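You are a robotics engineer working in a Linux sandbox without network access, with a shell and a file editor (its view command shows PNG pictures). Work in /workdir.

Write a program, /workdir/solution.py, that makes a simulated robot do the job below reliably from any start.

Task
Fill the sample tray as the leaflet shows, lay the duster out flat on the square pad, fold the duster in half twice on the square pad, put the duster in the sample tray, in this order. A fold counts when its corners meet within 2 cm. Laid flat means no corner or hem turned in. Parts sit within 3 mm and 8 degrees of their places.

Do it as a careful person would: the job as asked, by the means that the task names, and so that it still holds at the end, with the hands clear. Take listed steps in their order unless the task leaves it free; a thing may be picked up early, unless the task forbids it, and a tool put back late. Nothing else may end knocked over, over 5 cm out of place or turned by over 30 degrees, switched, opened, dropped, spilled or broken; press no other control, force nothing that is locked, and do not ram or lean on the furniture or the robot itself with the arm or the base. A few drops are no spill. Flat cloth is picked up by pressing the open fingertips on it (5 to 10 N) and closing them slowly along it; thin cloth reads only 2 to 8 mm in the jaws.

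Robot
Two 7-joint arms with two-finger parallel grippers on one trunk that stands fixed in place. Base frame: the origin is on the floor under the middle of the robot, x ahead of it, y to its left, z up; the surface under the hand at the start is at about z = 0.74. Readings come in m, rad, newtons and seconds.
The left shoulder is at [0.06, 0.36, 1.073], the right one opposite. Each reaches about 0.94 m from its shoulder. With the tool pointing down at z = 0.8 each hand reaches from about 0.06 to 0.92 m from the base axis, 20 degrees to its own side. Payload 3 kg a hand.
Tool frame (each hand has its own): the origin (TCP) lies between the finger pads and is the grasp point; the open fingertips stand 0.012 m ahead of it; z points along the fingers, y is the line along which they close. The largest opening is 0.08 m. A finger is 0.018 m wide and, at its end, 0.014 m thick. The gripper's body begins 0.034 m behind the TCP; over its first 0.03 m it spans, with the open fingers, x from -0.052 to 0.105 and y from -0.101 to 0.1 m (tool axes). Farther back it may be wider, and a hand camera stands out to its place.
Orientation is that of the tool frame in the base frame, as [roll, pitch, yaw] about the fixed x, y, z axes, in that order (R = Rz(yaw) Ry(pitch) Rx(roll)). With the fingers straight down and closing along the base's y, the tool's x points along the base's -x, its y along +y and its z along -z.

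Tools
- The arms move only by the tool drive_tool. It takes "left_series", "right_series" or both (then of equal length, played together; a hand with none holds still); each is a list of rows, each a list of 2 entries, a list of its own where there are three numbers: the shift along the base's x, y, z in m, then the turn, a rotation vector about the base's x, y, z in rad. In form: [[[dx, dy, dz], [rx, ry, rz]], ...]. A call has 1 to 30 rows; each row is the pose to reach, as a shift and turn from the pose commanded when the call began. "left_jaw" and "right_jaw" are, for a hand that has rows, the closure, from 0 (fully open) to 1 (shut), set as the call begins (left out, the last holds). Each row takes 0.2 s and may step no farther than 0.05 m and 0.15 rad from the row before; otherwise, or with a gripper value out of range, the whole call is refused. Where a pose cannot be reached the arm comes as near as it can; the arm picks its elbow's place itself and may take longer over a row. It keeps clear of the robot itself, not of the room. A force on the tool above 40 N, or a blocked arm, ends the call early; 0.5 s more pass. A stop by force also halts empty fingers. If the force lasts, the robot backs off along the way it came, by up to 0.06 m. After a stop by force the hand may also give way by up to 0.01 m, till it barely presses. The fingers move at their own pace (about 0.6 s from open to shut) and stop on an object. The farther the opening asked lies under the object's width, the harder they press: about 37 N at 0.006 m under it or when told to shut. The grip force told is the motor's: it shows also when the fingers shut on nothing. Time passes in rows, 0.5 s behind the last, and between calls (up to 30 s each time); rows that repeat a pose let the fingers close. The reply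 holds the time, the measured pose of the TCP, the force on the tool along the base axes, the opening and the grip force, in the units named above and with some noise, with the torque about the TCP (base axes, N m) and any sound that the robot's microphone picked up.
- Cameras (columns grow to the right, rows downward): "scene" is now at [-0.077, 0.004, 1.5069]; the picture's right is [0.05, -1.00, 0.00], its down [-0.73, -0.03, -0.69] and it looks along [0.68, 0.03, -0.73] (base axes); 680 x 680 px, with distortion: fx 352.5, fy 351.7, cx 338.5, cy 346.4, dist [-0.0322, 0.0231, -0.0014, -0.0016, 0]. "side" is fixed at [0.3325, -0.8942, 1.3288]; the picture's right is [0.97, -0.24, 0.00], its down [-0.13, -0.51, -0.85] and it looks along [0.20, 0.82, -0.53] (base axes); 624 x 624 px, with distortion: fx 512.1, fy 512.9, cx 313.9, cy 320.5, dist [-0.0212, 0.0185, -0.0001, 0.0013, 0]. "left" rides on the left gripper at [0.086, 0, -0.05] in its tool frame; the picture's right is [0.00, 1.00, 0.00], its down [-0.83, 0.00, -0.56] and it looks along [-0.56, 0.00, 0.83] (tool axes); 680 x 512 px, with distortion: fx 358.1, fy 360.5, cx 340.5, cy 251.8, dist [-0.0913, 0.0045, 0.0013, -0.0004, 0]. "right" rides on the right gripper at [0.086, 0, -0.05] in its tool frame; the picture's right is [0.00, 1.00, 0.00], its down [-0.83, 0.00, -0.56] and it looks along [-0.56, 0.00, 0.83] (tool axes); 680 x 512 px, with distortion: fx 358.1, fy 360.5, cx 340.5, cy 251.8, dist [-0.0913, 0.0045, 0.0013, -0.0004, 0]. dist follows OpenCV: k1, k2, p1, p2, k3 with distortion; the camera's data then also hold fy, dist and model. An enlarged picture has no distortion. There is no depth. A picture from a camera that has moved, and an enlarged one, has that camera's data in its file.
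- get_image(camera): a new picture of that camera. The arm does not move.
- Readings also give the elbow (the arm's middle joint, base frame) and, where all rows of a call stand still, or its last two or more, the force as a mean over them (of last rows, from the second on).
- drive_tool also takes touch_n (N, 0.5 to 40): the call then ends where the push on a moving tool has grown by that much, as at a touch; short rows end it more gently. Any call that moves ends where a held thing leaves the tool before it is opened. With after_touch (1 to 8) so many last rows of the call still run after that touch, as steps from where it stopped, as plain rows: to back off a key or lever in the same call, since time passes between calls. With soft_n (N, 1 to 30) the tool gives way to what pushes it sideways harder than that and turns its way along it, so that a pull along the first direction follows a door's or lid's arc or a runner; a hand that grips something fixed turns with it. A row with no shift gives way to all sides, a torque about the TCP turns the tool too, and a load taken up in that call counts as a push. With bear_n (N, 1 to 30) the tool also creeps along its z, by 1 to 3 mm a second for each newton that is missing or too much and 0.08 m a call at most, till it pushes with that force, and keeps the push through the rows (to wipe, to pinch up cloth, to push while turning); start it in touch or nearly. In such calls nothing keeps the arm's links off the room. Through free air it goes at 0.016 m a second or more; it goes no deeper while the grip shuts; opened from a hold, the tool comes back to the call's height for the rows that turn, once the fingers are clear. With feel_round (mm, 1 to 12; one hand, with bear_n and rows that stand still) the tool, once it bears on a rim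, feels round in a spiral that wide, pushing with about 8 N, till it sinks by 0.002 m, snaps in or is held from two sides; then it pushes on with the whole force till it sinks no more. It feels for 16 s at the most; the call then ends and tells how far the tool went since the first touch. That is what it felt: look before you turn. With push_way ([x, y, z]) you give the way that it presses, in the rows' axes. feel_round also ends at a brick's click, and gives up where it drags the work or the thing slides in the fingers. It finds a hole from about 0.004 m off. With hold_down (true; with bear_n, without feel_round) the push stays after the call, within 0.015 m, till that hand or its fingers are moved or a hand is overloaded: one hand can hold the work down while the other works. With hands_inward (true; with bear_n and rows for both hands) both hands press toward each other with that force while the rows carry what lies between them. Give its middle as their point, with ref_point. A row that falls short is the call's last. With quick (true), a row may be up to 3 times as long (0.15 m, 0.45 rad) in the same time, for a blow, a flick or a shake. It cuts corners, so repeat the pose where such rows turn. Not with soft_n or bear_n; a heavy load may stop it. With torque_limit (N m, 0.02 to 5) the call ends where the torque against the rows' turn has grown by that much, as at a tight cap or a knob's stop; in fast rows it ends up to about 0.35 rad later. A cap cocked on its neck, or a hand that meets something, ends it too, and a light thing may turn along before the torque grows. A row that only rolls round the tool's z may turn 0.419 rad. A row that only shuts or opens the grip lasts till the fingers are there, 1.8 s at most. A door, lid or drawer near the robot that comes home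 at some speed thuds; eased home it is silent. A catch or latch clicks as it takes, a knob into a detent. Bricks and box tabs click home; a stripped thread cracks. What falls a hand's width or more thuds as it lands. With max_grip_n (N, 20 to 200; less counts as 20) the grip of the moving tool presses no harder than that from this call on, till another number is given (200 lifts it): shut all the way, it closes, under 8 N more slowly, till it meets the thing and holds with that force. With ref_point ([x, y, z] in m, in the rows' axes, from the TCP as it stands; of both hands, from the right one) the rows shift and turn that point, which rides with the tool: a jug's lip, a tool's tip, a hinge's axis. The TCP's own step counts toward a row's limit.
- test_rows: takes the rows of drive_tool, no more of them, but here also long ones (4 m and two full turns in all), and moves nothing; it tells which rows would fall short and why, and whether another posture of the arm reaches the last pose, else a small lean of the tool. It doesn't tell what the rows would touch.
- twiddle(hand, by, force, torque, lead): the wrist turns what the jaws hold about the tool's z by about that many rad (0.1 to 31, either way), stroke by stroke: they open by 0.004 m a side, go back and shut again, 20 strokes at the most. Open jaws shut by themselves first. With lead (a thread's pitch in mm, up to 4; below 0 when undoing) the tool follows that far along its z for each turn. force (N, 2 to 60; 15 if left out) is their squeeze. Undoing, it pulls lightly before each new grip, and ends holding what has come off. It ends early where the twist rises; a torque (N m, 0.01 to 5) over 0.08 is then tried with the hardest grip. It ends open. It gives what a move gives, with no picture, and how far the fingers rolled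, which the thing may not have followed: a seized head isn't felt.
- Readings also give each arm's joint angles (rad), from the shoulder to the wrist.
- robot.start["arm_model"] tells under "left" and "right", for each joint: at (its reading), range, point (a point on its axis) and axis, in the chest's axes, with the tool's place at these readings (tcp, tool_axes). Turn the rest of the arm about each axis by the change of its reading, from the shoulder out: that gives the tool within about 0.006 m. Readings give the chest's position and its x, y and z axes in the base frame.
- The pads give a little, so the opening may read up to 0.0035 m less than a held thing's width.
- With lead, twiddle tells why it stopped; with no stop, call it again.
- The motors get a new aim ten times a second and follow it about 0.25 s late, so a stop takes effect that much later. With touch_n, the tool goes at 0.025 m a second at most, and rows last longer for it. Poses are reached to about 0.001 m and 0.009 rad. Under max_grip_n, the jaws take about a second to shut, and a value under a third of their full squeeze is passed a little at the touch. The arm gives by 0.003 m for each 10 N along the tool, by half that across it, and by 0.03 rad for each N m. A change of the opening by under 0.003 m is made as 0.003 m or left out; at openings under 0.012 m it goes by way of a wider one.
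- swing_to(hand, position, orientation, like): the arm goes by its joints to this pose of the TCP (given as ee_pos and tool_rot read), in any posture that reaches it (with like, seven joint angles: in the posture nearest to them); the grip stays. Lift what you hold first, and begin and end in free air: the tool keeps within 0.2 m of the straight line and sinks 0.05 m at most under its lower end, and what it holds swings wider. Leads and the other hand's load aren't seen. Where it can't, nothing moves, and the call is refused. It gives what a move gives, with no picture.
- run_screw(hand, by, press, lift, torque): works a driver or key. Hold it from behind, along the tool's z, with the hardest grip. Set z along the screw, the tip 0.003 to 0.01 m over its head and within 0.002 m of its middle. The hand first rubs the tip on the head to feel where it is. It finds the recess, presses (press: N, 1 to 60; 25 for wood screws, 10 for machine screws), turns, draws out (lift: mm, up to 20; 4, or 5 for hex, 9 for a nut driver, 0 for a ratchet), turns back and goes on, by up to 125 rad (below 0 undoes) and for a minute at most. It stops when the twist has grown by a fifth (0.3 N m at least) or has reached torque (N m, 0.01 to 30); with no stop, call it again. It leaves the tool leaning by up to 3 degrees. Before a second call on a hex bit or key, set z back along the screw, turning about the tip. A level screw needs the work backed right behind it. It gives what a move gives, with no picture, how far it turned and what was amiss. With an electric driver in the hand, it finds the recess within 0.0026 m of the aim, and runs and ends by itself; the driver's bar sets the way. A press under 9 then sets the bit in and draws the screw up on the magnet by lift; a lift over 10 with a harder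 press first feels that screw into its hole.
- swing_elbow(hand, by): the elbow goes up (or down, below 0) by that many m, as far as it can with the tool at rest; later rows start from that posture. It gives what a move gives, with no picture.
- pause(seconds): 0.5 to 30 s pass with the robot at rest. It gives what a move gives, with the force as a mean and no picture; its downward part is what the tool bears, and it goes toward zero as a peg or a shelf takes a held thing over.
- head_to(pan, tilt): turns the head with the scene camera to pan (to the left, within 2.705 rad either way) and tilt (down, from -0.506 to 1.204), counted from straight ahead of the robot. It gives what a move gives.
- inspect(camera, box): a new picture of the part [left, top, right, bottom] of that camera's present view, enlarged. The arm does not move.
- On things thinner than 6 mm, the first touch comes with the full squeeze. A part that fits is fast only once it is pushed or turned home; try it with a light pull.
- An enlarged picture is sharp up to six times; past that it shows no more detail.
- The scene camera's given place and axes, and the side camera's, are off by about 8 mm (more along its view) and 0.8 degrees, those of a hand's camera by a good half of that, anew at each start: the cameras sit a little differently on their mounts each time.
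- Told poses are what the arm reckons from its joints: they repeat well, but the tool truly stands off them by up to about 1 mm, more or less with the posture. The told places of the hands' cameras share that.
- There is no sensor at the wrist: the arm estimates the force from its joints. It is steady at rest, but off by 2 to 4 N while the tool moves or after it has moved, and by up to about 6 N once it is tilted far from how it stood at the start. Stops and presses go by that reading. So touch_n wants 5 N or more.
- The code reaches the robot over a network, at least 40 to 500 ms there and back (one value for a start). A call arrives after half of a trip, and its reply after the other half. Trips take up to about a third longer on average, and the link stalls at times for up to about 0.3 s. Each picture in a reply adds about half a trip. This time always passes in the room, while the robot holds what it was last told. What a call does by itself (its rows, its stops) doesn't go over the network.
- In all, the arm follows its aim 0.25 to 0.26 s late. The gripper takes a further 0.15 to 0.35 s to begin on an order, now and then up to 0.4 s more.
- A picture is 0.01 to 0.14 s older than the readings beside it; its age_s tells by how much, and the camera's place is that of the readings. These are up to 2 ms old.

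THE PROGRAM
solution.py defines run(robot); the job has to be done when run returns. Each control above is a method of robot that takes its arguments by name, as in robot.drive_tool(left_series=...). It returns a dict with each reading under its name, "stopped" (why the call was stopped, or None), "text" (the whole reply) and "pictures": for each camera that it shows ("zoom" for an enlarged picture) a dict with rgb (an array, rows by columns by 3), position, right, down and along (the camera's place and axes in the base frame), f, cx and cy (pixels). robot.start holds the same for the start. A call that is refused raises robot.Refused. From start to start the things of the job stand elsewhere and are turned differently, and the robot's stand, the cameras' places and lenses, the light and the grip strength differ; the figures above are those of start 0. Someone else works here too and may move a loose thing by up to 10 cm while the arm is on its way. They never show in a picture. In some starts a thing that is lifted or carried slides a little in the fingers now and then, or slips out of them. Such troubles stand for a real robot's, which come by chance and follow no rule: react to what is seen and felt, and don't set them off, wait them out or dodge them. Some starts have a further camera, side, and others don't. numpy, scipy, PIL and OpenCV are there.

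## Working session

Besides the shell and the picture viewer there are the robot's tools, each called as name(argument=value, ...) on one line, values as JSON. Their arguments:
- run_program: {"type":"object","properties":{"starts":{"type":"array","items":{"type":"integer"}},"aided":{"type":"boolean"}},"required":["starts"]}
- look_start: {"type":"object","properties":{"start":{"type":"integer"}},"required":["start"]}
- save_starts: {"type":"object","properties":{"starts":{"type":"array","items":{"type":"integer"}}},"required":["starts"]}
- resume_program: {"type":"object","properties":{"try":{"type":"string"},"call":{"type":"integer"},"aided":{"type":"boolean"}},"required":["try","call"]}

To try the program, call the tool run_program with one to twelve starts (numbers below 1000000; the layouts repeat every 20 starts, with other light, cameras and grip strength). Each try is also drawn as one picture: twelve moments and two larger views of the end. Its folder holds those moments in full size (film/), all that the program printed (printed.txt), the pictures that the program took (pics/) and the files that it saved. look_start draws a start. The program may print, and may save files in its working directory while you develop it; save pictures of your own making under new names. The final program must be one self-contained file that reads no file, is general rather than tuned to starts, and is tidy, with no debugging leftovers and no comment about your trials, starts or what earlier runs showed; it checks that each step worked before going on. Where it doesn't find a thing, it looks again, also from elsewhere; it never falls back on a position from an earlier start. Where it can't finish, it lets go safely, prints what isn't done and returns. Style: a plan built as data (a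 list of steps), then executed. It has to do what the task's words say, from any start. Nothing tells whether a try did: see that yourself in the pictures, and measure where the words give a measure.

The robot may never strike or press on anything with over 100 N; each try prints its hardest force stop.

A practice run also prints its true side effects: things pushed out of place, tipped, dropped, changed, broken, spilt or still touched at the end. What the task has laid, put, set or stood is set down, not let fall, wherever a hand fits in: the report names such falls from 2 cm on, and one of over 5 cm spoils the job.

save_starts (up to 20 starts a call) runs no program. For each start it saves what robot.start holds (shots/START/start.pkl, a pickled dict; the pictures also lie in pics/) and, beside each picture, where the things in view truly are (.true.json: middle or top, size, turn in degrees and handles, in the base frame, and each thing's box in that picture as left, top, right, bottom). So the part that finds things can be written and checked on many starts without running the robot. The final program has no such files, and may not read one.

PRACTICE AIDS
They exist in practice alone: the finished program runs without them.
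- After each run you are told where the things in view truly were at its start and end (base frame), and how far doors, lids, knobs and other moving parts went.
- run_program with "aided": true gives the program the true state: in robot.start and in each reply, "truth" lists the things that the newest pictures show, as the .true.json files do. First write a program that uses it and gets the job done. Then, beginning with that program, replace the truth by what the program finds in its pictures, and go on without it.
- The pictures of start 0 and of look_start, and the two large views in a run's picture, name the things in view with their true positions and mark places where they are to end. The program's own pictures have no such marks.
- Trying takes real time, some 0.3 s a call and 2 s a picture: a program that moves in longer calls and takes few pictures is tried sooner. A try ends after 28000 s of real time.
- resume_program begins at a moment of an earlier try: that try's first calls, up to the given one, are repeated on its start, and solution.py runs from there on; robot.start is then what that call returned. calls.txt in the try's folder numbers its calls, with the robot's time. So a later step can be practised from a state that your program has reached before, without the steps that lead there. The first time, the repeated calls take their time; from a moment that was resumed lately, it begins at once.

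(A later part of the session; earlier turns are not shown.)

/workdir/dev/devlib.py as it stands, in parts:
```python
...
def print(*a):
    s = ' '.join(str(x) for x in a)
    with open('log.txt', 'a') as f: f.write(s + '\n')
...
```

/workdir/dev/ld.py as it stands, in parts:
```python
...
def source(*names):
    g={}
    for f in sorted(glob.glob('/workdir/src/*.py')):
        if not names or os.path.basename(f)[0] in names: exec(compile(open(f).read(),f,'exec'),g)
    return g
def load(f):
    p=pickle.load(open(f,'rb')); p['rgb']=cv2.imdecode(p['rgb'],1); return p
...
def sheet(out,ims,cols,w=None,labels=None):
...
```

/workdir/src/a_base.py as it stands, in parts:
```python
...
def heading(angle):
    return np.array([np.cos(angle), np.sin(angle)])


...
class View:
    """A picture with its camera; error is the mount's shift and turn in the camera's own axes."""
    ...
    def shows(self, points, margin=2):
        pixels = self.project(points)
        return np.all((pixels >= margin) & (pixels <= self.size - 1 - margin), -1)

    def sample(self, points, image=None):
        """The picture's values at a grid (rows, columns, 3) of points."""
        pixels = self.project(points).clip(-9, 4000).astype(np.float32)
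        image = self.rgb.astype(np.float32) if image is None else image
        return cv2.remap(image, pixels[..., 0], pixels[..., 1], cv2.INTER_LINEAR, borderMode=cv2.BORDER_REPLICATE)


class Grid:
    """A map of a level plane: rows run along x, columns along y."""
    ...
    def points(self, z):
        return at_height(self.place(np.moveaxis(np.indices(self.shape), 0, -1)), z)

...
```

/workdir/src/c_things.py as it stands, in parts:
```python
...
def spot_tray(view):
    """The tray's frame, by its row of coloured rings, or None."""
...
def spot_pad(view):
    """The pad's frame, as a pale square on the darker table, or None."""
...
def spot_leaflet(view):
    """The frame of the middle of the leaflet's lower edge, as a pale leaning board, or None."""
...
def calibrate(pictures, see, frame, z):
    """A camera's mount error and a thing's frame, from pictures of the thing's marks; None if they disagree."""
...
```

```bash
cd /workdir && cat src/b_see.py src/c_things.py dev/devlib.py dev/ld.py dev/t1.py dev/mk.sh
```

```text
# ---------------------------------------------------------------- seeing shapes

def lab(rgb):
    """Lightness and the two colour axes, on one scale."""
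    return cv2.cvtColor(np.clip(rgb, 0, 255).astype(np.float32) / 255, cv2.COLOR_RGB2Lab)


def edge_field(image, blur=1.0, full=2.0):
    """Edges as complex numbers: the angle is twice the gradient's, the size rises to 1 with contrast."""
    smooth = cv2.GaussianBlur(lab(image), (0, 0), blur)
    slope = cv2.Sobel(smooth, cv2.CV_32F, 0, 1) / 8 + 1j * cv2.Sobel(smooth, cv2.CV_32F, 1, 0) / 8
    field = (slope ** 2).sum(-1)
    return field / (np.abs(field) + full ** 2)


def circle_votes(field, radius):
    """For each cell, how well a circle of that radius (in cells) round it lies on edges: 1 at best."""
    reach = int(radius + 3)
    offset = np.arange(-reach, reach + 1)[:, None] + 1j * np.arange(-reach, reach + 1)
    weight = np.exp(-0.5 * ((np.abs(offset) - radius) / 0.8) ** 2)
    kernel = weight / weight.sum() * np.exp(2j * np.angle(offset))
    return sum(cv2.filter2D(np.float32(part(field)), -1, np.float32(part(kernel)), borderType=cv2.BORDER_CONSTANT)
               for part in (np.real, np.imag))


def peak(values):
    return np.array(np.unravel_index(np.argmax(values), values.shape))


def edge_points(view, points, normals, z, span):
    """The sharpest edge within span of each point, along its normal, and its contrast."""
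    offsets = np.linspace(-span, span, 41)
    strips = lab(view.sample(at_height(points[:, None] + normals[:, None] * offsets[:, None], z)))
    slope = np.linalg.norm(ndimage.gaussian_filter1d(strips, 2.0, axis=1, order=1), axis=-1)
    rows, best = np.arange(len(points)), slope[:, 1:-1].argmax(1) + 1
    before, top, after = (slope[rows, best + i] for i in (-1, 0, 1))
    fine = np.clip(0.5 * (after - before) / np.maximum(2 * top - before - after, 1e-6), -1, 1)
    contrast = np.linalg.norm(strips[:, :4].mean(1) - strips[:, -4:].mean(1), axis=-1)
    return points + normals * (offsets[best] + fine * span / 20)[:, None], contrast


def fit_circle(view, middle, z, radius, span=0.0012):
    """Middle and radius of the circle near the given one, and the share of its edge that fits."""
    normals = heading(np.linspace(0, 2 * np.pi, 90, endpoint=False)).T
    circle = np.array([*middle[:2], radius])
    for _ in range(2):
        edge, _ = edge_points(view, circle[:2] + normals * circle[2], normals, z, span)
        fit = optimize.least_squares(lambda c: np.linalg.norm(edge - c[:2], axis=1) - c[2], circle,
                                     loss="cauchy", f_scale=span / 6, x_scale=0.001)
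        circle = fit.x
    return circle[:2], circle[2], float(np.mean(np.abs(fit.fun) < span / 4))


def find_circle(view, near, z, radius, within, cell=0.0005):
    """The middle of the best circle of that radius within some distance of a place, and its votes."""
    grid = Grid(near, within + radius + 4 * cell, cell)
    points = grid.points(z)
    votes = circle_votes(edge_field(view.sample(points)) * view.shows(points), radius / cell)
    votes[np.linalg.norm(points[..., :2] - near[:2], axis=-1) > within] = -1
    return grid.place(peak(votes)), float(votes.max())


# ---------------------------------------------------------------- the things of the job

Kind = namedtuple("Kind", "name radius rim height grip ring row pitch")
REFLECTOR = Kind("reflector", radius=0.0188, rim=0.0287, height=0.029, grip=0.026, ring=0.0202, row=-0.076, pitch=0.052)
LENS = Kind("lens", radius=0.0133, rim=0.018, height=0.021, grip=0.0215, ring=0.0171, row=-0.135, pitch=0.044)
Part = namedtuple("Part", "name kind hole hue")

# The leaflet's two steps, each row from the tray's right to its left, with the hue (degrees) of the colours.
LEAFLET_STEPS = (
    (REFLECTOR, (("copper", 52), ("white", None), ("black", None), ("gold", 80), ("silver", None))),
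    (LENS, (("purple", 312), ("pink", 350), ("blue", 290), ("green", 143), ("yellow", 90), ("red", 36))),
)
PARTS = tuple(Part(f"{colour} {kind.name}", kind, (kind.row, kind.pitch * (i - (len(row) - 1) / 2)), hue)
              for kind, row in LEAFLET_STEPS for i, (colour, hue) in enumerate(row))
HOLES = np.array([part.hole for part in PARTS])

TRAY_HALF = np.array([0.168, 0.135])
BAY_MIDDLE, BAY_HALF = np.array([0.0665, 0.0]), np.array([0.0965, 0.130])
TRAY_FLOOR_Z, TRAY_PLATE_Z, TRAY_WALL_Z = TABLE_Z + 0.005, TABLE_Z + 0.012, TABLE_Z + 0.028
PAD_HALF, PAD_Z = 0.168, TABLE_Z + 0.002
LEAFLET_DEPTH, LEAFLET_WIDTH, LEAFLET_HEIGHT = 0.193, 0.42, 0.265
SQUARE = np.array([[-1.0, -1.0], [1.0, -1.0], [1.0, 1.0], [-1.0, 1.0]])
WORK_MIDDLE, WORK_HALF = np.array([0.62, -0.05]), np.array([0.45, 0.75])


def outline(corners, count, closed=True):
    """Points along the sides of an anticlockwise polygon, with their outward normals."""
    ends = np.roll(corners, -1, 0) if closed else corners[1:]
    along = np.linspace(0.04, 0.96, count)[:, None]
    points = np.concatenate([a + (b - a) * along for a, b in zip(corners, ends)])
    return points, np.concatenate([np.tile(-normal(unit(b - a)), (count, 1)) for a, b in zip(corners, ends)])


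def shifted_map(values, cells):
    shift = np.float32([[1, 0, -cells[1]], [0, 1, -cells[0]]])
    return cv2.warpAffine(values, shift, values.shape[::-1], flags=cv2.INTER_NEAREST)


def best_frame(grid, yaws, score):
    """The frame (x, y, yaw) with the highest score; score gives a map for each yaw."""
    top, cell, yaw = max(((values.max(), tuple(peak(values)), yaw) for yaw in yaws for values in [score(yaw)]))
    return np.array([*grid.place(cell), yaw]), float(top)


def spot_tray(view):
    """The tray's frame, by its row of coloured rings, or None."""
    grid = Grid(WORK_MIDDLE, WORK_HALF, 0.003)
    points = grid.points(TRAY_PLATE_Z)
    colour = lab(view.sample(points)) * view.shows(points)[..., None]
    chroma = ndimage.gaussian_filter(colour[..., 1] + 1j * colour[..., 2], 3.0)
    coloured = [part for part in PARTS if part.hue is not None]
    turned = [chroma * np.exp(-1j * np.radians(part.hue)) for part in coloured]
    likeness = [np.float32(np.clip(c.real - np.abs(c.imag), -8, 12)) for c in turned]

    def score(yaw):
        return sum(shifted_map(values, placed(part.hole, (0, 0, yaw)) / grid.cell)
                   for part, values in zip(coloured, likeness)) / len(coloured)

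    frame, top = best_frame(grid, np.radians(np.arange(-90, 91, 3)), score)
    return frame if top > 6 else None


def spot_pad(view):
    """The pad's frame, as a pale square on the darker table, or None."""
    grid = Grid(WORK_MIDDLE, WORK_HALF, 0.004)
    points = grid.points(PAD_Z)
    light = cv2.GaussianBlur(lab(view.sample(points))[..., 0], (0, 0), 1.0)
    light[~view.shows(points)] = np.nan
    edge, normals = outline(SQUARE * PAD_HALF, 9)

    def score(yaw):
        inner, outer = (placed(edge + normals * side, (0, 0, yaw)) / grid.cell for side in (-0.009, 0.009))
        return sum(np.nan_to_num(np.clip(shifted_map(light, a) - shifted_map(light, b), -15, 15))
                   for a, b in zip(inner, outer)) / len(edge)

    frame, top = best_frame(grid, np.radians(np.arange(-45, 45, 3)), score)
    return frame if top > 9 else None


def spot_leaflet(view):
    """The frame of the middle of the leaflet's lower edge, as a pale leaning board, or None."""
    light = cv2.GaussianBlur(lab(view.rgb)[..., 0], (0, 0), 0.8)
    length = np.hypot(LEAFLET_DEPTH, LEAFLET_HEIGHT)
    corners = np.array([[length, 0.5], [0, 0.5], [0, -0.5], [length, -0.5], [length, 0.5]]) * [1, LEAFLET_WIDTH]
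    edge, normals = outline(corners, 10, closed=False)
    weight = np.where(edge[:, 0] < 0.08, 3.0, 1.0)

    def search(grid, yaws, side):
        def lightness(board, yaw):
            spots = at_height(placed(board * [LEAFLET_DEPTH / length, 1], (0, 0, yaw)),
                              TABLE_Z + 0.003 + board[:, 0] * LEAFLET_HEIGHT / length)
            return view.sample(grid.points(0.0).reshape(-1, 1, 3) + spots, light)

        def score(yaw):
            step = lightness(edge - normals * side, yaw) - lightness(edge + normals * side, yaw)
            return (np.clip(step, -15, 15) @ weight / weight.sum()).reshape(grid.shape)

        return best_frame(grid, yaws, score)

    frame, _ = search(Grid(WORK_MIDDLE + [0.15, 0], WORK_HALF * 0.8, 0.008), np.radians(np.arange(-32, 33, 4)), 0.009)
    frame, top = search(Grid(frame, 0.02, 0.002), frame[2] + np.radians(np.arange(-4, 4.1, 0.5)), 0.005)
    return frame if top > 7 else None


def see_rings(view, tray, within):
    """Which of the tray's rings show, as their places in the tray's frame, and their pixels."""
    found = []
    for part in PARTS:
        near = placed(part.hole, tray)
        if view.shows(at_height(near, TRAY_PLATE_Z), 15):
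            middle, votes = find_circle(view, near, TRAY_PLATE_Z, part.kind.ring, within)
            middle, radius, share = fit_circle(view, middle, TRAY_PLATE_Z, part.kind.ring)
            if votes > 0.15 and share > 0.6 and abs(radius - part.kind.ring) < 0.0015:
                found.append((part.hole, view.project(at_height(middle, TRAY_PLATE_Z))))
    return [np.reshape([pair[i] for pair in found], (-1, 2)) for i in range(2)]


def see_pad_corners(view, pad, within):
    """The pad's corners, as their places in the pad's frame, and their pixels."""
    corners = placed(SQUARE * PAD_HALF, pad)
    for span in (within, 0.004):
        lines = []
        for a, b in zip(corners, np.roll(corners, -1, 0)):
            points, normals = outline(np.array([a, b]), 60, closed=False)
            edge, contrast = edge_points(view, points, normals, PAD_Z, span)
            edge = edge[(contrast > 12) & view.shows(at_height(edge, PAD_Z), 4)]
            if len(edge) < 15:
                return np.zeros((0, 2)), np.zeros((0, 2))
            lines.append(fit_line(edge, span / 8))
        corners = np.array([crossing(lines[i - 1], lines[i]) for i in range(4)])
    return SQUARE * PAD_HALF, view.project(at_height(corners, PAD_Z))


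def fit_line(points, slack):
    """A point on the line that most of the points follow, and its direction."""
    half = len(points) // 2
    gaps = [np.abs((points - a) @ normal(unit(b - a))) for a, b in zip(points[:half], points[half:])]
    close = points[min(gaps, key=lambda gap: np.minimum(gap, slack).sum()) < slack]
    return close.mean(0), np.linalg.svd(close - close.mean(0))[2][0]


def crossing(first, second):
    return first[0] + first[1] * np.linalg.lstsq(
        np.column_stack([first[1], -second[1]]), second[0] - first[0], rcond=None)[0][0]


def calibrate(pictures, see, frame, z):
    """A camera's mount error and a thing's frame, from pictures of the thing's marks; None if they disagree."""
    error = np.zeros(6)
    for within in (0.02, 0.004):
        marks = [see(View(picture, error), frame, within) for picture in pictures]
        if any(len(places) < 4 for places, _ in marks):
            return None

        def misfit(x):
            return np.concatenate([(View(picture, x[:6]).on_plane(pixels, z) - placed(places, x[6:])).ravel()
                                   for picture, (places, pixels) in zip(pictures, marks)] + [x[:6] * 0.02])

        fit = optimize.least_squares(misfit, np.r_[error, frame], loss="soft_l1", f_scale=0.0005, x_scale=0.001)
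        error, frame = fit.x[:6], fit.x[6:]
    return (error, frame) if np.median(np.abs(fit.fun)) < 0.001 else None



# ======================= development only =======================
import os, pickle, time, traceback
_print = print
_log = []
def print(*a):
    s = ' '.join(str(x) for x in a)
    with open('log.txt', 'a') as f: f.write(s + '\n')
np.set_printoptions(precision=4, suppress=True, linewidth=200)
_KNOWN = ('clock','left_','right_','chest','head pan','left joints','right joints','taken')
class Spy:
    def __init__(s, robot):
        s._r = robot; s.start = robot.start; s.Refused = robot.Refused; s.n = 0; s.truth = robot.start.get('truth'); s.last=dict(robot.start); s.npic=0
    def __getattr__(s, name):
        f = getattr(s._r, name)
        def g(**k):
            try: r = f(**k)
            except s.Refused as e:
                print('   REFUSED', name, e); raise
            s.n += 1
            s.last.update({a:b for a,b in r.items() if a!='pictures'})
            if r.get('truth'): s.truth = r['truth']
            extra = [l for l in r['text'].split('\n') if not l.startswith(_KNOWN) and 'times; it has' not in l]
            hs = [h for h in HANDS if h + '_series' in k]
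            opts = {a: (round(b,3) if isinstance(b,float) else b) for a, b in k.items() if 'series' not in a}
            line = f"   [{s.n}] t={s.last['clock']} {name} {opts}"
            if name != 'test_rows':
                for h in hs: line += f" {h[0].upper()}x{len(k[h+'_series'])} {r[h+'_ee_pos']} F{r[h+'_wrist_force']} o={r[h+'_opening']}/{r[h+'_finger_force']}"
            for c, p in r.get('pictures', {}).items():
                pickle.dump(dict(p, rgb=cv2.imencode('.png', p['rgb'])[1], cam=k.get('camera'), truth=s.truth), open(f'p{s.n:03d}.pkl', 'wb'))
            print(line, *extra)
            return r
        return g
    def thing(s, name, key=None):
        for t in s.truth or []:
            if t['name'] == name and (key is None or key in t): return t
    def cloth(s, tag=''):
        t = s.thing('duster')
        if t:
            c = np.array(t['own_corners'])
            print('  TRUE', tag, 'open', t['lies_open'], 'top', t['top_z'], t['own_corners'], 'd01,12,23,30,02,13', [round(distance(c[i], c[j]), 3) for i, j in ((0,1),(1,2),(2,3),(3,0),(0,2),(1,3))])
        return t
def dev(fn):
    def run(robot):
        t0 = time.time()
        try: fn(Spy(robot))
        except Exception:
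            print(traceback.format_exc()); _print('EXC', traceback.format_exc()[-300:])
        print('real', time.time() - t0)
    return run
import sys,pickle,glob,os,cv2,numpy as np
sys.path.insert(0,'/workdir')
def source(*names):
    g={}
    for f in sorted(glob.glob('/workdir/src/*.py')):
        if not names or os.path.basename(f)[0] in names: exec(compile(open(f).read(),f,'exec'),g)
    return g
def load(f):
    p=pickle.load(open(f,'rb')); p['rgb']=cv2.imdecode(p['rgb'],1); return p
def thing(p,name,key=None):
    for t in p['truth'] or []:
        if t['name']==name and (key is None or key in t): return t
def sheet(out,ims,cols,w=None,labels=None):
    r=[]
    for i,im in enumerate(ims):
        im=np.clip(im,0,255).astype(np.uint8)
        if im.ndim==2: im=np.dstack([im]*3)
        im=np.ascontiguousarray(im[...,::-1])
        if w: im=cv2.resize(im,(w,int(im.shape[0]*w/im.shape[1])),interpolation=cv2.INTER_AREA if w<im.shape[1] else cv2.INTER_CUBIC)
        if labels: cv2.putText(im,str(labels[i]),(3,13),0,0.45,(0,0,0),3);cv2.putText(im,str(labels[i]),(3,13),0,0.45,(0,255,255),1)
        r.append(im)
    h=max(i.shape[0] for i in r); ww=max(i.shape[1] for i in r)
    r=[cv2.copyMakeBorder(i,0,h-i.shape[0],0,ww-i.shape[1],0) for i in r]
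    while len(r)%cols: r.append(r[0]*0)
    cv2.imwrite('/workdir/view/'+out,np.vstack([np.hstack(r[i:i+cols]) for i in range(0,len(r),cols)]))
np.set_printoptions(precision=4,suppress=True,linewidth=200)
from ld import *
import json,time
g=source('a','b','c'); globals().update(g)
R='/workdir/runs/005_start'
for s in (0,3,5,7,9,11,13,18):
    p=load(f'{R}{s}/p003.pkl'); v=View(p); t0=time.time()
    tr,pd,lf=spot_tray(v),spot_pad(v),spot_leaflet(v)
    T=np.array(thing(p,'sample tray','centre')['centre'][:2]); P=np.array(thing(p,'square pad')['top'][:2]); L=thing(p,'sample tray leaflet')
    if L: a=np.radians(L['yaw']+90); L=np.r_[np.array(L['centre'][:2])-0.0965*heading(a),a]
    print(s,tr-[*T,0],pd-[*P,0],lf,None if L is None else lf-L,round(time.time()-t0,1))
    e,f=calibrate([load(f'{R}{s}/p{n:03d}.pkl') for n in (5,7,9)],see_rings,tr,TRAY_PLATE_Z); print('    R',e,f-[*T,0])
    pickle.dump((e,f),open(f'calR{s}.pkl','wb'))
    e,f=calibrate([load(f'{R}{s}/p{n:03d}.pkl') for n in (25,27,29)],see_pad_corners,pd,PAD_Z); print('    L',e,f-[*P,0])
#!/bin/bash
cat "$@" > /workdir/solution.py
```

```bash
cd /workdir && ls shots/0 shots/0/pics && python -c "
import json
d=json.load(open('shots/0/pics/000_scene.true.json'))
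print(type(d))
for t in (d if isinstance(d,list) else d.get('things',d)): print(json.dumps(t)[:600])
" && cat dev/e4.py && cat runs/005_start0/log.txt | cut -c1-220 | head -50
```

```text
shots/0:
pics
start.pkl

shots/0/pics:
000_left.json
000_left.png
000_left.true.json
000_right.json
000_right.png
000_right.true.json
000_scene.json
000_scene.png
000_scene.true.json
000_side.json
000_side.png
000_side.true.json
<class 'dict'>
{"name": "gold sample reflector", "centre": [0.425, -0.36, 0.754], "size": [0.038, 0.038, 0.029], "yaw": -36.0, "tilt": 0, "foot_top_z": [0.74, 0.769], "box": [489, 395, 507, 411]}
{"name": "white sample reflector", "centre": [0.524, -0.363, 0.754], "size": [0.038, 0.038, 0.029], "yaw": -171.0, "tilt": 0, "foot_top_z": [0.74, 0.769], "box": [482, 364, 498, 379]}
{"name": "silver sample reflector", "centre": [0.629, -0.297, 0.754], "size": [0.038, 0.038, 0.029], "yaw": -92.0, "tilt": 0, "foot_top_z": [0.74, 0.769], "box": [451, 335, 465, 350]}
{"name": "brown sample reflector", "centre": [0.779, -0.44, 0.754], "size": [0.038, 0.038, 0.029], "yaw": -75.0, "tilt": 0, "foot_top_z": [0.74, 0.769], "box": [490, 302, 503, 316]}
{"name": "black sample reflector", "centre": [0.79, -0.361, 0.754], "size": [0.038, 0.038, 0.029], "yaw": -107.0, "tilt": 0, "foot_top_z": [0.74, 0.769], "box": [464, 300, 477, 313]}
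{"name": "blue sample lens", "centre": [0.816, -0.209, 0.751], "size": [0.027, 0.027, 0.021], "yaw": 6.0, "tilt": 0, "foot_top_z": [0.74, 0.761], "box": [416, 296, 424, 305]}
{"name": "pink sample lens", "centre": [0.667, -0.404, 0.751], "size": [0.027, 0.027, 0.021], "yaw": 147.0, "tilt": 0, "foot_top_z": [0.74, 0.761], "box": [486, 331, 497, 341]}
{"name": "red sample lens", "centre": [0.707, -0.334, 0.751], "size": [0.027, 0.027, 0.021], "yaw": 170.0, "tilt": 0, "foot_top_z": [0.74, 0.761], "box": [460, 321, 470, 330]}
{"name": "purple sample lens", "centre": [0.43, -0.474, 0.751], "size": [0.027, 0.027, 0.021], "yaw": 30.0, "tilt": 0, "foot_top_z": [0.74, 0.761], "box": [536, 398, 549, 410]}
{"name": "yellow sample lens", "centre": [0.508, -0.426, 0.751], "size": [0.027, 0.027, 0.021], "yaw": 78.0, "tilt": 0, "foot_top_z": [0.74, 0.761], "box": [508, 373, 520, 384]}
{"name": "green sample lens", "centre": [0.795, -0.297, 0.751], "size": [0.027, 0.027, 0.021], "yaw": 84.0, "tilt": 0, "foot_top_z": [0.74, 0.761], "box": [444, 301, 453, 310]}
{"name": "duster", "centre": [0.693, 0.518, 0.754], "corners": [[0.613, 0.528, 0.744], [0.763, 0.421, 0.751], [0.812, 0.573, 0.741], [0.617, 0.6, 0.772]], "top_z": 0.789, "own_corners": [[0.639, 0.593, 0.741], [0.629, 0.509, 0.741], [0.766, 0.445, 0.742], [0.812, 0.573, 0.741]], "lies_open": 0.36, "box": [147, 295, 224, 342]}
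{"name": "square pad", "top": [0.6, 0.225, 0.742], "size": [0.336, 0.336], "yaw": -90.0}
{"name": "sample tray", "top": [0.667, -0.11, 0.745], "size": [0.26, 0.193], "yaw": -90.0}
{"name": "sample tray", "centre": [0.6, -0.11, 0.754], "size": [0.27, 0.336, 0.028], "yaw": -90.0, "tilt": 0, "foot_top_z": [0.74, 0.768], "box": [341, 304, 450, 403]}
def test(b,goals):
    a={}
    for h,ps in goals.items():
        o=b.pose(h); a[h+'_series']=[[(p.position-o.position).tolist(),(p.rotation*o.rotation.inv()).as_rotvec().tolist()] for p in ps]
    return b.robot._r.test_rows(**a)['text'][:230]
@dev
def run(robot):
    b=Body(robot)
    def go(h,*p):
        ok=b.move(h,*p); print('  GO',ok,p[-1].position,round(arm_span(h,p[-1]),3),b.readings[h+'_joint angles'],b.readings[h+'_elbow'],b.pose(h).lean)
    b.move('left',Pose([0.38,0.62,1.05],0))
    # start 7: the table begins at x = 0.42, so these are in free air
    go('right',Pose([0.45,-0.32,0.87],np.pi/2))
    for x in (0.36,0.33,0.315,0.29): go('right',Pose([x,-0.32,0.82],np.pi/2))
    go('right',Pose([0.29,-0.32,0.765],np.pi/2))
    go('right',Pose([0.29,-0.32,0.86],np.pi/2))
    go('right',Pose([0.29,-0.37,0.86],0))
    go('right',Pose([0.5,-0.4,0.87],0))
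    for lean in (0,0.17,0.35,0.52,0.7,0.85):
        for yaw in (0,):
            best=None
            for r in np.arange(0.76,0.92,0.005):
                p=Pose([0.06+r,-0.36,0.765],yaw,(-lean,0))
                t=test(b,{'right':[p.at([0.7,-0.36,0.8]),p]})
                if 'short' in t: break
                best=p
            print('lean',lean,best and (best.position[0]-0.06,arm_span('right',best)),t)
    for px,py in ((0.6,0.225),(0.6,-0.025),(0.45,0.125)):
        b.drive({'left':[Pose([px,py+0.2,0.9],-np.pi/2)],'right':[Pose([px,py-0.2,0.9],np.pi/2)]})
        for ang in (90,45,20,0,135,160,180):
            for tilt in (0,0.2,0.4):
                u=heading(np.radians(ang)); out=[]
                for sgn in (-1,1):
                    c=np.array([px,py])+sgn*0.125*normal(u)
                    L=Pose([*(c+u*0.058),0.76],np.radians(ang)-np.pi,u*tilt); Rr=Pose([*(c-u*0.058),0.76],np.radians(ang),-u*tilt)
                    t=test(b,{'left':[L.shifted([*(u*0.1),0.1]),L],'right':[Rr.shifted([*(-u*0.1),0.1]),Rr]})
                    out.append('ok' if 'short' not in t else t.replace('hand would fall short','')[:75])
                print('pair',px,py,ang,tilt,out)
/workdir/runs/005_start0
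[0.6   0.225 0.742] [ 0.6   -0.11   0.754] Pose(position=array([0.6191, 0.2704, 1.0677]), yaw=0.0025926535897936587, lean=array([ 0.    , -0.0006])) Pose(position=array([ 0.5517, -0.3462,  1.0716]), yaw=-0.00059265358979
   [1] t=2.6 drive_tool {} Lx10 [0.3799, 0.6202, 1.0495] F[-0.1, 2.5, -0.3] o=0.08/0.1 Rx10 [0.3799, -0.6206, 1.0495] F[0.1, 1.3, 0.9] o=0.08/0.0
   [2] t=3.7 head_to {'pan': -0.06, 'tilt': 0.87}
   [3] t=3.7 get_image {'camera': 'scene'}
Pose(position=array([ 0.5084, -0.11  ,  0.871 ]), yaw=0.0, lean=array([0.298, 0.   ])) True
   [4] t=7.3 drive_tool {} Rx14 [0.5082, -0.1096, 0.8715] F[-0.2, 1.2, 1.6] o=0.08/0.0
   [5] t=7.3 get_image {'camera': 'right'}
Pose(position=array([ 0.5   , -0.0998,  0.9186]), yaw=1.5707963267948966, lean=array([0.   , 0.398])) True
   [6] t=10.6 drive_tool {} Rx13 [0.5004, -0.1003, 0.9181] F[-1.1, 0.0, -0.7] o=0.08/0.2
   [7] t=10.6 get_image {'camera': 'right'}
Pose(position=array([ 0.503 , -0.1198,  0.9186]), yaw=-1.2707963267948965, lean=array([ 0.1176, -0.3802])) True
   [8] t=15.9 drive_tool {} Rx23 [0.5032, -0.1198, 0.919] F[0.2, 1.6, -0.7] o=0.08/0.1
   [9] t=15.9 get_image {'camera': 'right'}
Pose(position=array([ 0.4847, -0.11  ,  0.8518]), yaw=0.0, lean=array([0., 0.])) True
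   [10] t=18.8 drive_tool {} Rx11 [0.4846, -0.1092, 0.8516] F[-0.3, 1.7, 0.9] o=0.08/0.1
   [11] t=18.8 get_image {'camera': 'right'}
   [12] t=18.8 inspect {'camera': 'right', 'box': [288, 155, 546, 350]}
Pose(position=array([ 0.4889, -0.39  ,  0.9636]), yaw=0.0, lean=array([0.298, 0.   ])) True
   [13] t=21.9 drive_tool {} Rx12 [0.4885, -0.3911, 0.9632] F[1.0, 0.5, 0.2] o=0.08/0.1
   [14] t=21.9 get_image {'camera': 'right'}
Pose(position=array([ 0.6789, -0.39  ,  0.9636]), yaw=0.0, lean=array([0.298, 0.   ])) True
   [15] t=24.0 drive_tool {} Rx7 [0.6788, -0.3891, 0.9644] F[-0.5, -0.9, 0.2] o=0.08/0.0
   [16] t=24.0 get_image {'camera': 'right'}
white sample reflector [ 0.524 -0.363  0.754] True
   [17] t=26.1 drive_tool {} Rx7 [0.5139, -0.3633, 0.8297] F[-0.5, 1.4, 1.0] o=0.08/0.1
   [18] t=26.1 inspect {'camera': 'right', 'box': [236, 192, 446, 350]}
silver sample reflector [ 0.629 -0.297  0.754] True
   [19] t=27.7 drive_tool {} Rx5 [0.6195, -0.2969, 0.8305] F[1.1, 1.1, 0.2] o=0.08/0.1
   [20] t=27.7 inspect {'camera': 'right', 'box': [235, 190, 445, 348]}
green sample lens [ 0.795 -0.297  0.751] True
   [21] t=29.6 drive_tool {} Rx6 [0.7849, -0.2968, 0.8293] F[-0.6, 0.7, -0.2] o=0.08/0.0
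   [22] t=29.6 inspect {'camera': 'right', 'box': [236, 190, 444, 346]}
   [23] t=32.9 drive_tool {} Rx13 [0.3797, -0.6203, 1.0501] F[0.5, 1.3, -0.1] o=0.08/0.0
Pose(position=array([0.6021, 0.225 , 1.0156]), yaw=0.0, lean=array([0.448, 0.   ])) True
   [24] t=36.0 drive_tool {} Lx12 [0.6019, 0.2252, 1.0153] F[-0.5, -1.6, 0.2] o=0.08/0.0
   [25] t=36.0 get_image {'camera': 'left'}
Pose(position=array([0.6   , 0.2229, 1.0156]), yaw=-1.5707963267948966, lean=array([ 0.   , -0.448])) True
   [26] t=39.5 drive_tool {} Lx14 [0.6001, 0.2229, 1.0162] F[-2.2, 0.4, 2.0] o=0.08/0.1
   [27] t=39.5 get_image {'camera': 'left'}
Pose(position=array([0.601 , 0.2268, 1.0156]), yaw=1.0707963267948966, lean=array([0.2148, 0.3931])) True
   [28] t=44.3 drive_tool {} Lx21 [0.601, 0.2272, 1.0155] F[0.9, 0.8, 0.7] o=0.08/0.2
   [29] t=44.3 get_image {'camera': 'left'}
real 57.40056538581848
```

View /workdir/start0/pics/000_scene.png

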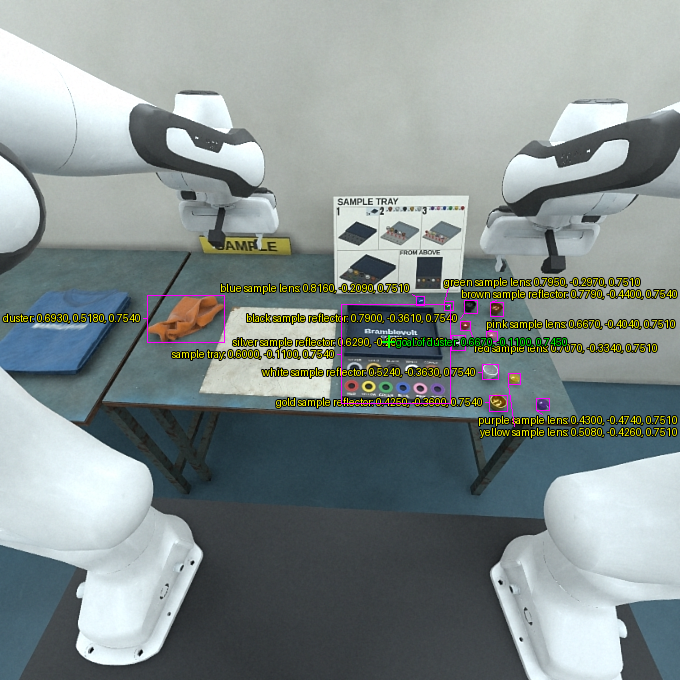

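```bash
cd /workdir/dev && cat >> ld.py <<'EOF'
import json
def truth0(s):
    out={}
    for f in sorted(glob.glob(f'/workdir/shots/{s%20}/pics/*.true.json')):
        d=json.load(open(f))
        for t in (d if isinstance(d,list) else d.get('things',d)):
            out.setdefault(t['name'],{}).update(t)
    return out
EOF
cat > t1.py <<'EOF'
from ld import *
import json,time
g=source('a','b','c'); globals().update(g)
R='/workdir/runs/005_start'
for s in (0,3,5,7,9,11,13,18):
    p=load(f'{R}{s}/p003.pkl'); v=View(p); t0=time.time()
    tr,pd,lf=spot_tray(v),spot_pad(v),spot_leaflet(v)
    tt=truth0(s)
    P=np.array(tt['square pad']['top'][:2]); T=P+[0,-0.335]; L=tt.get('sample tray leaflet')
    if L: a=np.radians(L['yaw']+90); L=np.r_[np.array(L['centre'][:2])-0.0965*heading(a),a]
    print(s,None if tr is None else tr-[*T,0],None if pd is None else pd-[*P,0],lf,None if L is None or lf is None else lf-L,round(time.time()-t0,1))
    r=calibrate([load(f'{R}{s}/p{n:03d}.pkl') for n in (5,7,9)],see_rings,tr,TRAY_PLATE_Z)
    if r: e,f=r; print('    R',e,f-[*T,0]); pickle.dump((e,f),open(f'calR{s}.pkl','wb'))
    r=calibrate([load(f'{R}{s}/p{n:03d}.pkl') for n in (25,27,29)],see_pad_corners,pd,PAD_Z)
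    if r: e,f=r; print('    L',e,f-[*P,0]); pickle.dump((e,f),open(f'calL{s}.pkl','wb'))
EOF
python t1.py; python -c "
from ld import *
for s in range(20): print(s, sorted(k for k in truth0(s) if 'lens' not in k and 'reflector' not in k))"
```

```text
0 [0.026  0.006  0.1047] [0.034 0.003 0.   ] [ 0.9    -0.146   0.0698] None 2.3
3 [0.023  0.006  0.0524] [ 0.018 -0.003  0.   ] [ 0.872  -0.298   0.0524] None 2.1
5 [0.02   0.002  0.0524] [0.008 0.009 0.   ] [ 0.702  -0.07   -0.2182] [ 0.0164  0.0039 -0.0087] 2.0
    R [-0.0008  0.0011  0.0005 -0.0039  0.0018 -0.0101] [-0.0004 -0.0015 -0.    ]
    L [-0.0034  0.001   0.0023 -0.0014  0.0072  0.0009] [-0.0006  0.0002 -0.0032]
7 [ 0.003  -0.026  -0.1571] [-0.    -0.005  0.   ] [ 0.908  -0.13   -0.0436] None 1.9
    R [-0.0028  0.0032  0.01    0.0019  0.0015 -0.0009] [ 0.0008 -0.0006  0.0042]
    L [-0.0001  0.0011  0.0023 -0.0007  0.0108  0.0008] [ 0.0001 -0.      0.0039]
9 [ 0.015  -0.007   0.0524] [ 0.002 -0.005  0.   ] [ 0.766  -0.266  -0.0698] [ 0.008  -0.0101  0.0349] 1.9
    R [0.0055 0.0013 0.0008 0.0013 0.005  0.0032] [ 0.0009  0.0005 -0.0038]
    L [ 0.0032 -0.0035  0.0033  0.0017  0.0017  0.0001] [ 0.0003  0.0003 -0.006 ]
11 [ 0.026  -0.029  -0.1571] [0.026 0.001 0.   ] [ 0.88   -0.438  -0.0087] None 1.8
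13 [-0.01   -0.012  -0.1047] [-0.022 -0.005  0.   ] [ 0.844  -0.192  -0.0698] [-0.0187  0.0013  0.    ] 1.7
    R [-0.0052  0.0037  0.0036  0.0079 -0.0059  0.0023] [-0.0009  0.      0.003 ]
18 [ 0.002  -0.016  -0.1571] [-0.002  0.001  0.   ] [ 0.828  -0.168   0.1222] [ 0.003   0.0088 -0.0524] 1.7
    R [0.0001 0.0024 0.0006 0.0016 0.0036 0.0017] [-0.0012  0.0007 -0.0007]
    L [ 0.0023 -0.0005  0.0009  0.0055  0.0004 -0.0025] [ 0.0009  0.0008 -0.0001]
0 ['duster', 'sample tray', 'square pad']
1 ['duster', 'sample tray', 'sample tray leaflet', 'square pad']
2 ['duster', 'sample tray', 'sample tray leaflet', 'square pad']
3 ['duster', 'sample tray', 'square pad']
4 ['duster', 'sample tray', 'square pad']
5 ['duster', 'sample tray', 'sample tray leaflet', 'square pad']
6 ['duster', 'sample tray', 'sample tray leaflet', 'square pad']
7 ['duster', 'sample tray', 'square pad']
8 ['duster', 'sample tray', 'square pad']
9 ['duster', 'sample tray', 'sample tray leaflet', 'square pad']
10 ['duster', 'sample tray', 'sample tray leaflet', 'square pad']
11 ['duster', 'sample tray', 'square pad']
12 ['duster', 'sample tray', 'square pad']
13 ['duster', 'sample tray', 'sample tray leaflet', 'square pad']
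14 ['duster', 'sample tray', 'square pad']
15 ['duster', 'sample tray', 'sample tray leaflet', 'square pad']
16 ['duster', 'sample tray', 'square pad']
17 ['duster', 'sample tray', 'sample tray leaflet', 'square pad']
18 ['duster', 'sample tray', 'sample tray leaflet', 'square pad']
19 ['duster', 'sample tray', 'square pad']
```

```bash
cd /workdir/dev && cat > t2.py <<'EOF'
from ld import *
g=source('a','b','c'); globals().update(g)
ims=[];lb=[]
for s in range(20):
    st=pickle.load(open(f'/workdir/shots/{s}/start.pkl','rb')); tt=truth0(s)
    d=tt['duster']; P=tt['square pad']['top']
    line=f"{s} pad {P[:2]} duster {np.array(d['centre'][:2])-P[:2]}"
    for c in ('left','scene'):
        v=View(st['pictures'][c]); G=Grid(d['centre'],0.2,0.002); pts=G.points(0.75); im=v.sample(pts); L=lab(im); ok=v.shows(pts)
        ch=np.hypot(L[...,1],L[...,2]); hu=np.degrees(np.arctan2(L[...,2],L[...,1]))
        m=(ch>18)&(hu>20)&(hu<80)&ok
        if m.sum()>100: line+=f" | {c} hue {np.percentile(hu[m],[5,50,95]).round()} ch {np.percentile(ch[m],[5,50,95]).round()} rest ab {np.median(L[~m&ok][:,1:],0).round()}"
    print(line)
EOF
python t2.py; ls ../runs/004_start1 ../runs/004_start1/pics | head -60; cat e2.py lib1.py
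```

```text
0 pad [0.6, 0.225] duster [0.093 0.293] | left hue [52. 56. 58.] ch [27. 46. 57.] rest ab [-6. -0.] | scene hue [53. 57. 60.] ch [23. 36. 48.] rest ab [-7. -3.]
1 pad [0.5, 0.225] duster [-0.01   0.284] | left hue [52. 56. 57.] ch [32. 53. 60.] rest ab [-6.  3.] | scene hue [52. 54. 59.] ch [23. 46. 57.] rest ab [-4.  3.]
2 pad [0.55, 0.125] duster [0.074 0.276] | left hue [46. 52. 56.] ch [26. 42. 52.] rest ab [-4. -3.] | scene hue [51. 55. 57.] ch [22. 36. 45.] rest ab [-5. -4.]
3 pad [0.6, 0.075] duster [0.004 0.319] | left hue [49. 54. 57.] ch [23. 40. 54.] rest ab [-4. -0.] | scene hue [52. 55. 59.] ch [23. 36. 48.] rest ab [-5. -2.]
4 pad [0.6, 0.075] duster [0.091 0.304] | left hue [49. 53. 56.] ch [23. 37. 49.] rest ab [-4.  3.] | scene hue [51. 55. 59.] ch [23. 39. 51.] rest ab [-5.  2.]
5 pad [0.45, 0.175] duster [-0.011  0.28 ] | left hue [49. 54. 57.] ch [27. 46. 54.] rest ab [-4.  2.] | scene hue [50. 53. 56.] ch [25. 39. 50.] rest ab [-4.  0.]
6 pad [0.5, 0.175] duster [0.094 0.301] | left hue [49. 55. 58.] ch [24. 40. 49.] rest ab [-4. -1.] | scene hue [50. 53. 57.] ch [23. 37. 47.] rest ab [-3.  1.]
7 pad [0.65, 0.125] duster [0.035 0.3  ] | left hue [49. 54. 56.] ch [30. 47. 63.] rest ab [-3.  4.] | scene hue [52. 55. 59.] ch [24. 40. 51.] rest ab [-5.  2.]
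8 pad [0.6, 0.075] duster [0.007 0.317] | left hue [46. 52. 56.] ch [25. 42. 57.] rest ab [-4. -3.] | scene hue [47. 51. 56.] ch [24. 37. 53.] rest ab [-4. -4.]
9 pad [0.5, 0.025] duster [0.041 0.302] | left hue [48. 52. 55.] ch [25. 40. 49.] rest ab [-3.  1.] | scene hue [52. 54. 57.] ch [23. 37. 46.] rest ab [-5. -1.]
10 pad [0.45, 0.125] duster [0.053 0.278] | left hue [51. 56. 58.] ch [27. 45. 58.] rest ab [-6. -0.] | scene hue [52. 55. 61.] ch [24. 44. 57.] rest ab [-5.  3.]
11 pad [0.6, -0.025] duster [-0.026  0.274] | left hue [49. 54. 56.] ch [29. 47. 59.] rest ab [-3.  4.] | scene hue [51. 54. 57.] ch [25. 46. 58.] rest ab [-3.  2.]
12 pad [0.5, 0.125] duster [0.035 0.294] | left hue [50. 53. 56.] ch [29. 50. 60.] rest ab [-4.  3.] | scene hue [52. 55. 58.] ch [24. 41. 49.] rest ab [-5.  1.]
13 pad [0.6, 0.225] duster [0.05  0.289] | left hue [49. 53. 78.] ch [19. 38. 50.] rest ab [-3.  6.] | scene hue [51. 54. 80.] ch [19. 41. 56.] rest ab [-4.  6.]
14 pad [0.6, 0.175] duster [0.082 0.265] | left hue [48. 53. 56.] ch [25. 41. 51.] rest ab [-3.  1.] | scene hue [51. 54. 57.] ch [22. 37. 48.] rest ab [-5. -0.]
15 pad [0.45, 0.175] duster [0.065 0.275] | left hue [50. 55. 57.] ch [26. 46. 53.] rest ab [-6. -2.] | scene hue [51. 55. 57.] ch [23. 39. 50.] rest ab [-5. -2.]
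16 pad [0.55, 0.075] duster [0.086 0.282] | left hue [50. 54. 57.] ch [25. 41. 54.] rest ab [-5.  1.] | scene hue [50. 53. 56.] ch [23. 40. 50.] rest ab [-4.  2.]
17 pad [0.55, 0.175] duster [0.043 0.278] | left hue [50. 54. 57.] ch [26. 44. 54.] rest ab [-4.  1.] | scene hue [50. 53. 56.] ch [24. 43. 54.] rest ab [-4.  0.]
18 pad [0.6, 0.175] duster [-0.039  0.294] | left hue [49. 53. 58.] ch [27. 53. 65.] rest ab [-3.  4.] | scene hue [51. 54. 57.] ch [25. 44. 54.] rest ab [-4.  2.]
19 pad [0.5, 0.175] duster [0.032 0.31 ] | left hue [51. 56. 58.] ch [23. 44. 56.] rest ab [-6.  0.] | scene hue [52. 55. 58.] ch [24. 40. 51.] rest ab [-5.  1.]
../runs/004_start1:
calls.txt
film
film.png
pics
printed.txt
solution.py

../runs/004_start1/pics:
000_left.json
000_left.png
000_right.json
000_right.png
000_scene.json
000_scene.png
000_side.json
000_side.png
008_zoom.json
008_zoom.png
011_zoom.json
011_zoom.png
013_right.json
013_right.png
018_right.json
018_right.png
021_zoom.json
021_zoom.png
026_zoom.json
026_zoom.png
def run(robot):
    b=Bot(robot); b.scene=robot.start['pictures']['scene']
    T0=time.time()
    t=b.cloth(); c=np.array(t['centre']); pad=np.array(b.truth('square pad')['top']); px,py=pad[:2]
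    q=np.array(t['own_corners'][3]); d=unit((c-q)[:2])
    g=q[:2]+0.022*d
    yaw=wrap(np.arctan2(d[1],d[0]),np.pi/4)
    pinch(b,{'left':(g,down(yaw))})
    b.path({'left':[([*g,0.80],None),([*g,1.17],None)]},jaw=0); b.info('left'); b.cloth('up')
    b.path({'left':[([px,py-0.10,1.17],down(np.pi/2))]},step=0.03,hold=5); b.cloth('hang')
    sview(b,[px,py-0.10,0.97],110)
    b.path({'left':[([px,py-0.10,1.125],None),([px,py+0.03,0.98],None),([px,py+0.18,0.83],None),([px,py+0.27,0.77],None)]},step=0.025); t=b.cloth('kite')
    sview(b,[px,py+0.05,0.75])
    C=np.array(t['own_corners'][1]); A=b.pos('left')
    d=unit((A-C)[:2]); g=C[:2]+0.03*d+0.02*np.array([-d[1],d[0]])
    p,R=look_pose([C[0],C[1]+0.1,0.74],0.28,yaw=np.pi/2,lean=0.3)
    b.move('right',p,R); b.pic('right')
    pinch(b,{'right':(g,down(np.pi/2))})
    b.pic('right')
    b.path({'left':[([px,py+0.25,0.85],None),([px-0.16,py+0.235,1.0],None)],'right':[([g[0],g[1],0.85],None),([px-0.16,py-0.10,1.0],None)]},step=0.03,hold=5)
    b.info('left');b.info('right'); b.cloth('diag')
    sview(b,[px-0.16,py+0.07,0.9],110)
    b.path({'left':[([px-0.16,py+0.235,0.94],None),([px+0.06,py+0.235,0.765],None)],'right':[([px-0.16,py-0.10,0.94],None),([px+0.06,py-0.10,0.765],None)]},step=0.025)
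    b.cloth('tri')
    b.still(['right','left'],3,jaw=0.04)
    b.path({h:[(b.pos(h)+[0,0,0.2],None)] for h in('left','right')})
    b.cloth('released')
    sview(b,[px,py+0.05,0.75])
    print('real',time.time()-T0)
def pinch(b,targets,opening=0.035,n=7):
    """targets: hand -> (xy, rot)"""
    hs=list(targets)
    b.path({h:[([*targets[h][0][:2],max(0.80,b.pos(h)[2])],targets[h][1]),([*targets[h][0][:2],0.79],None),([*targets[h][0][:2],0.759],None)] for h in hs},jaw=opening)
    b.still(hs,4,bear_n=n)
    for h in hs: b.info(h,'press')
    b.still(hs,2,jaw=0,bear_n=n)
    for h in hs: b.info(h,'pinch')
def sview(b,P,r=90):
    pic=b.scene; u=project(pic,P); u=np.clip(u,r,680-r)
    return b.zoom('scene',[u[0]-r,u[1]-r,u[0]+r,u[1]+r])
def unit(v): v=np.array(v,float); return v/np.linalg.norm(v)
def wrap(a,c=0,p=np.pi): return (a-c+p/2)%p-p/2+c
```

```bash
cd /workdir/dev && python - <<'EOF'
from ld import *
ims=[load(f'../runs/005_start0/p{n:03d}.pkl')['rgb'] for n in (25,29)]
ims+=[cv2.imread(f'../runs/004_start1/pics/{n}.png')[...,::-1] for n in ('013_right','018_right','011_zoom','026_zoom')]
sheet('a.png',ims,3,520)
EOF
```

```text
(no output)
```

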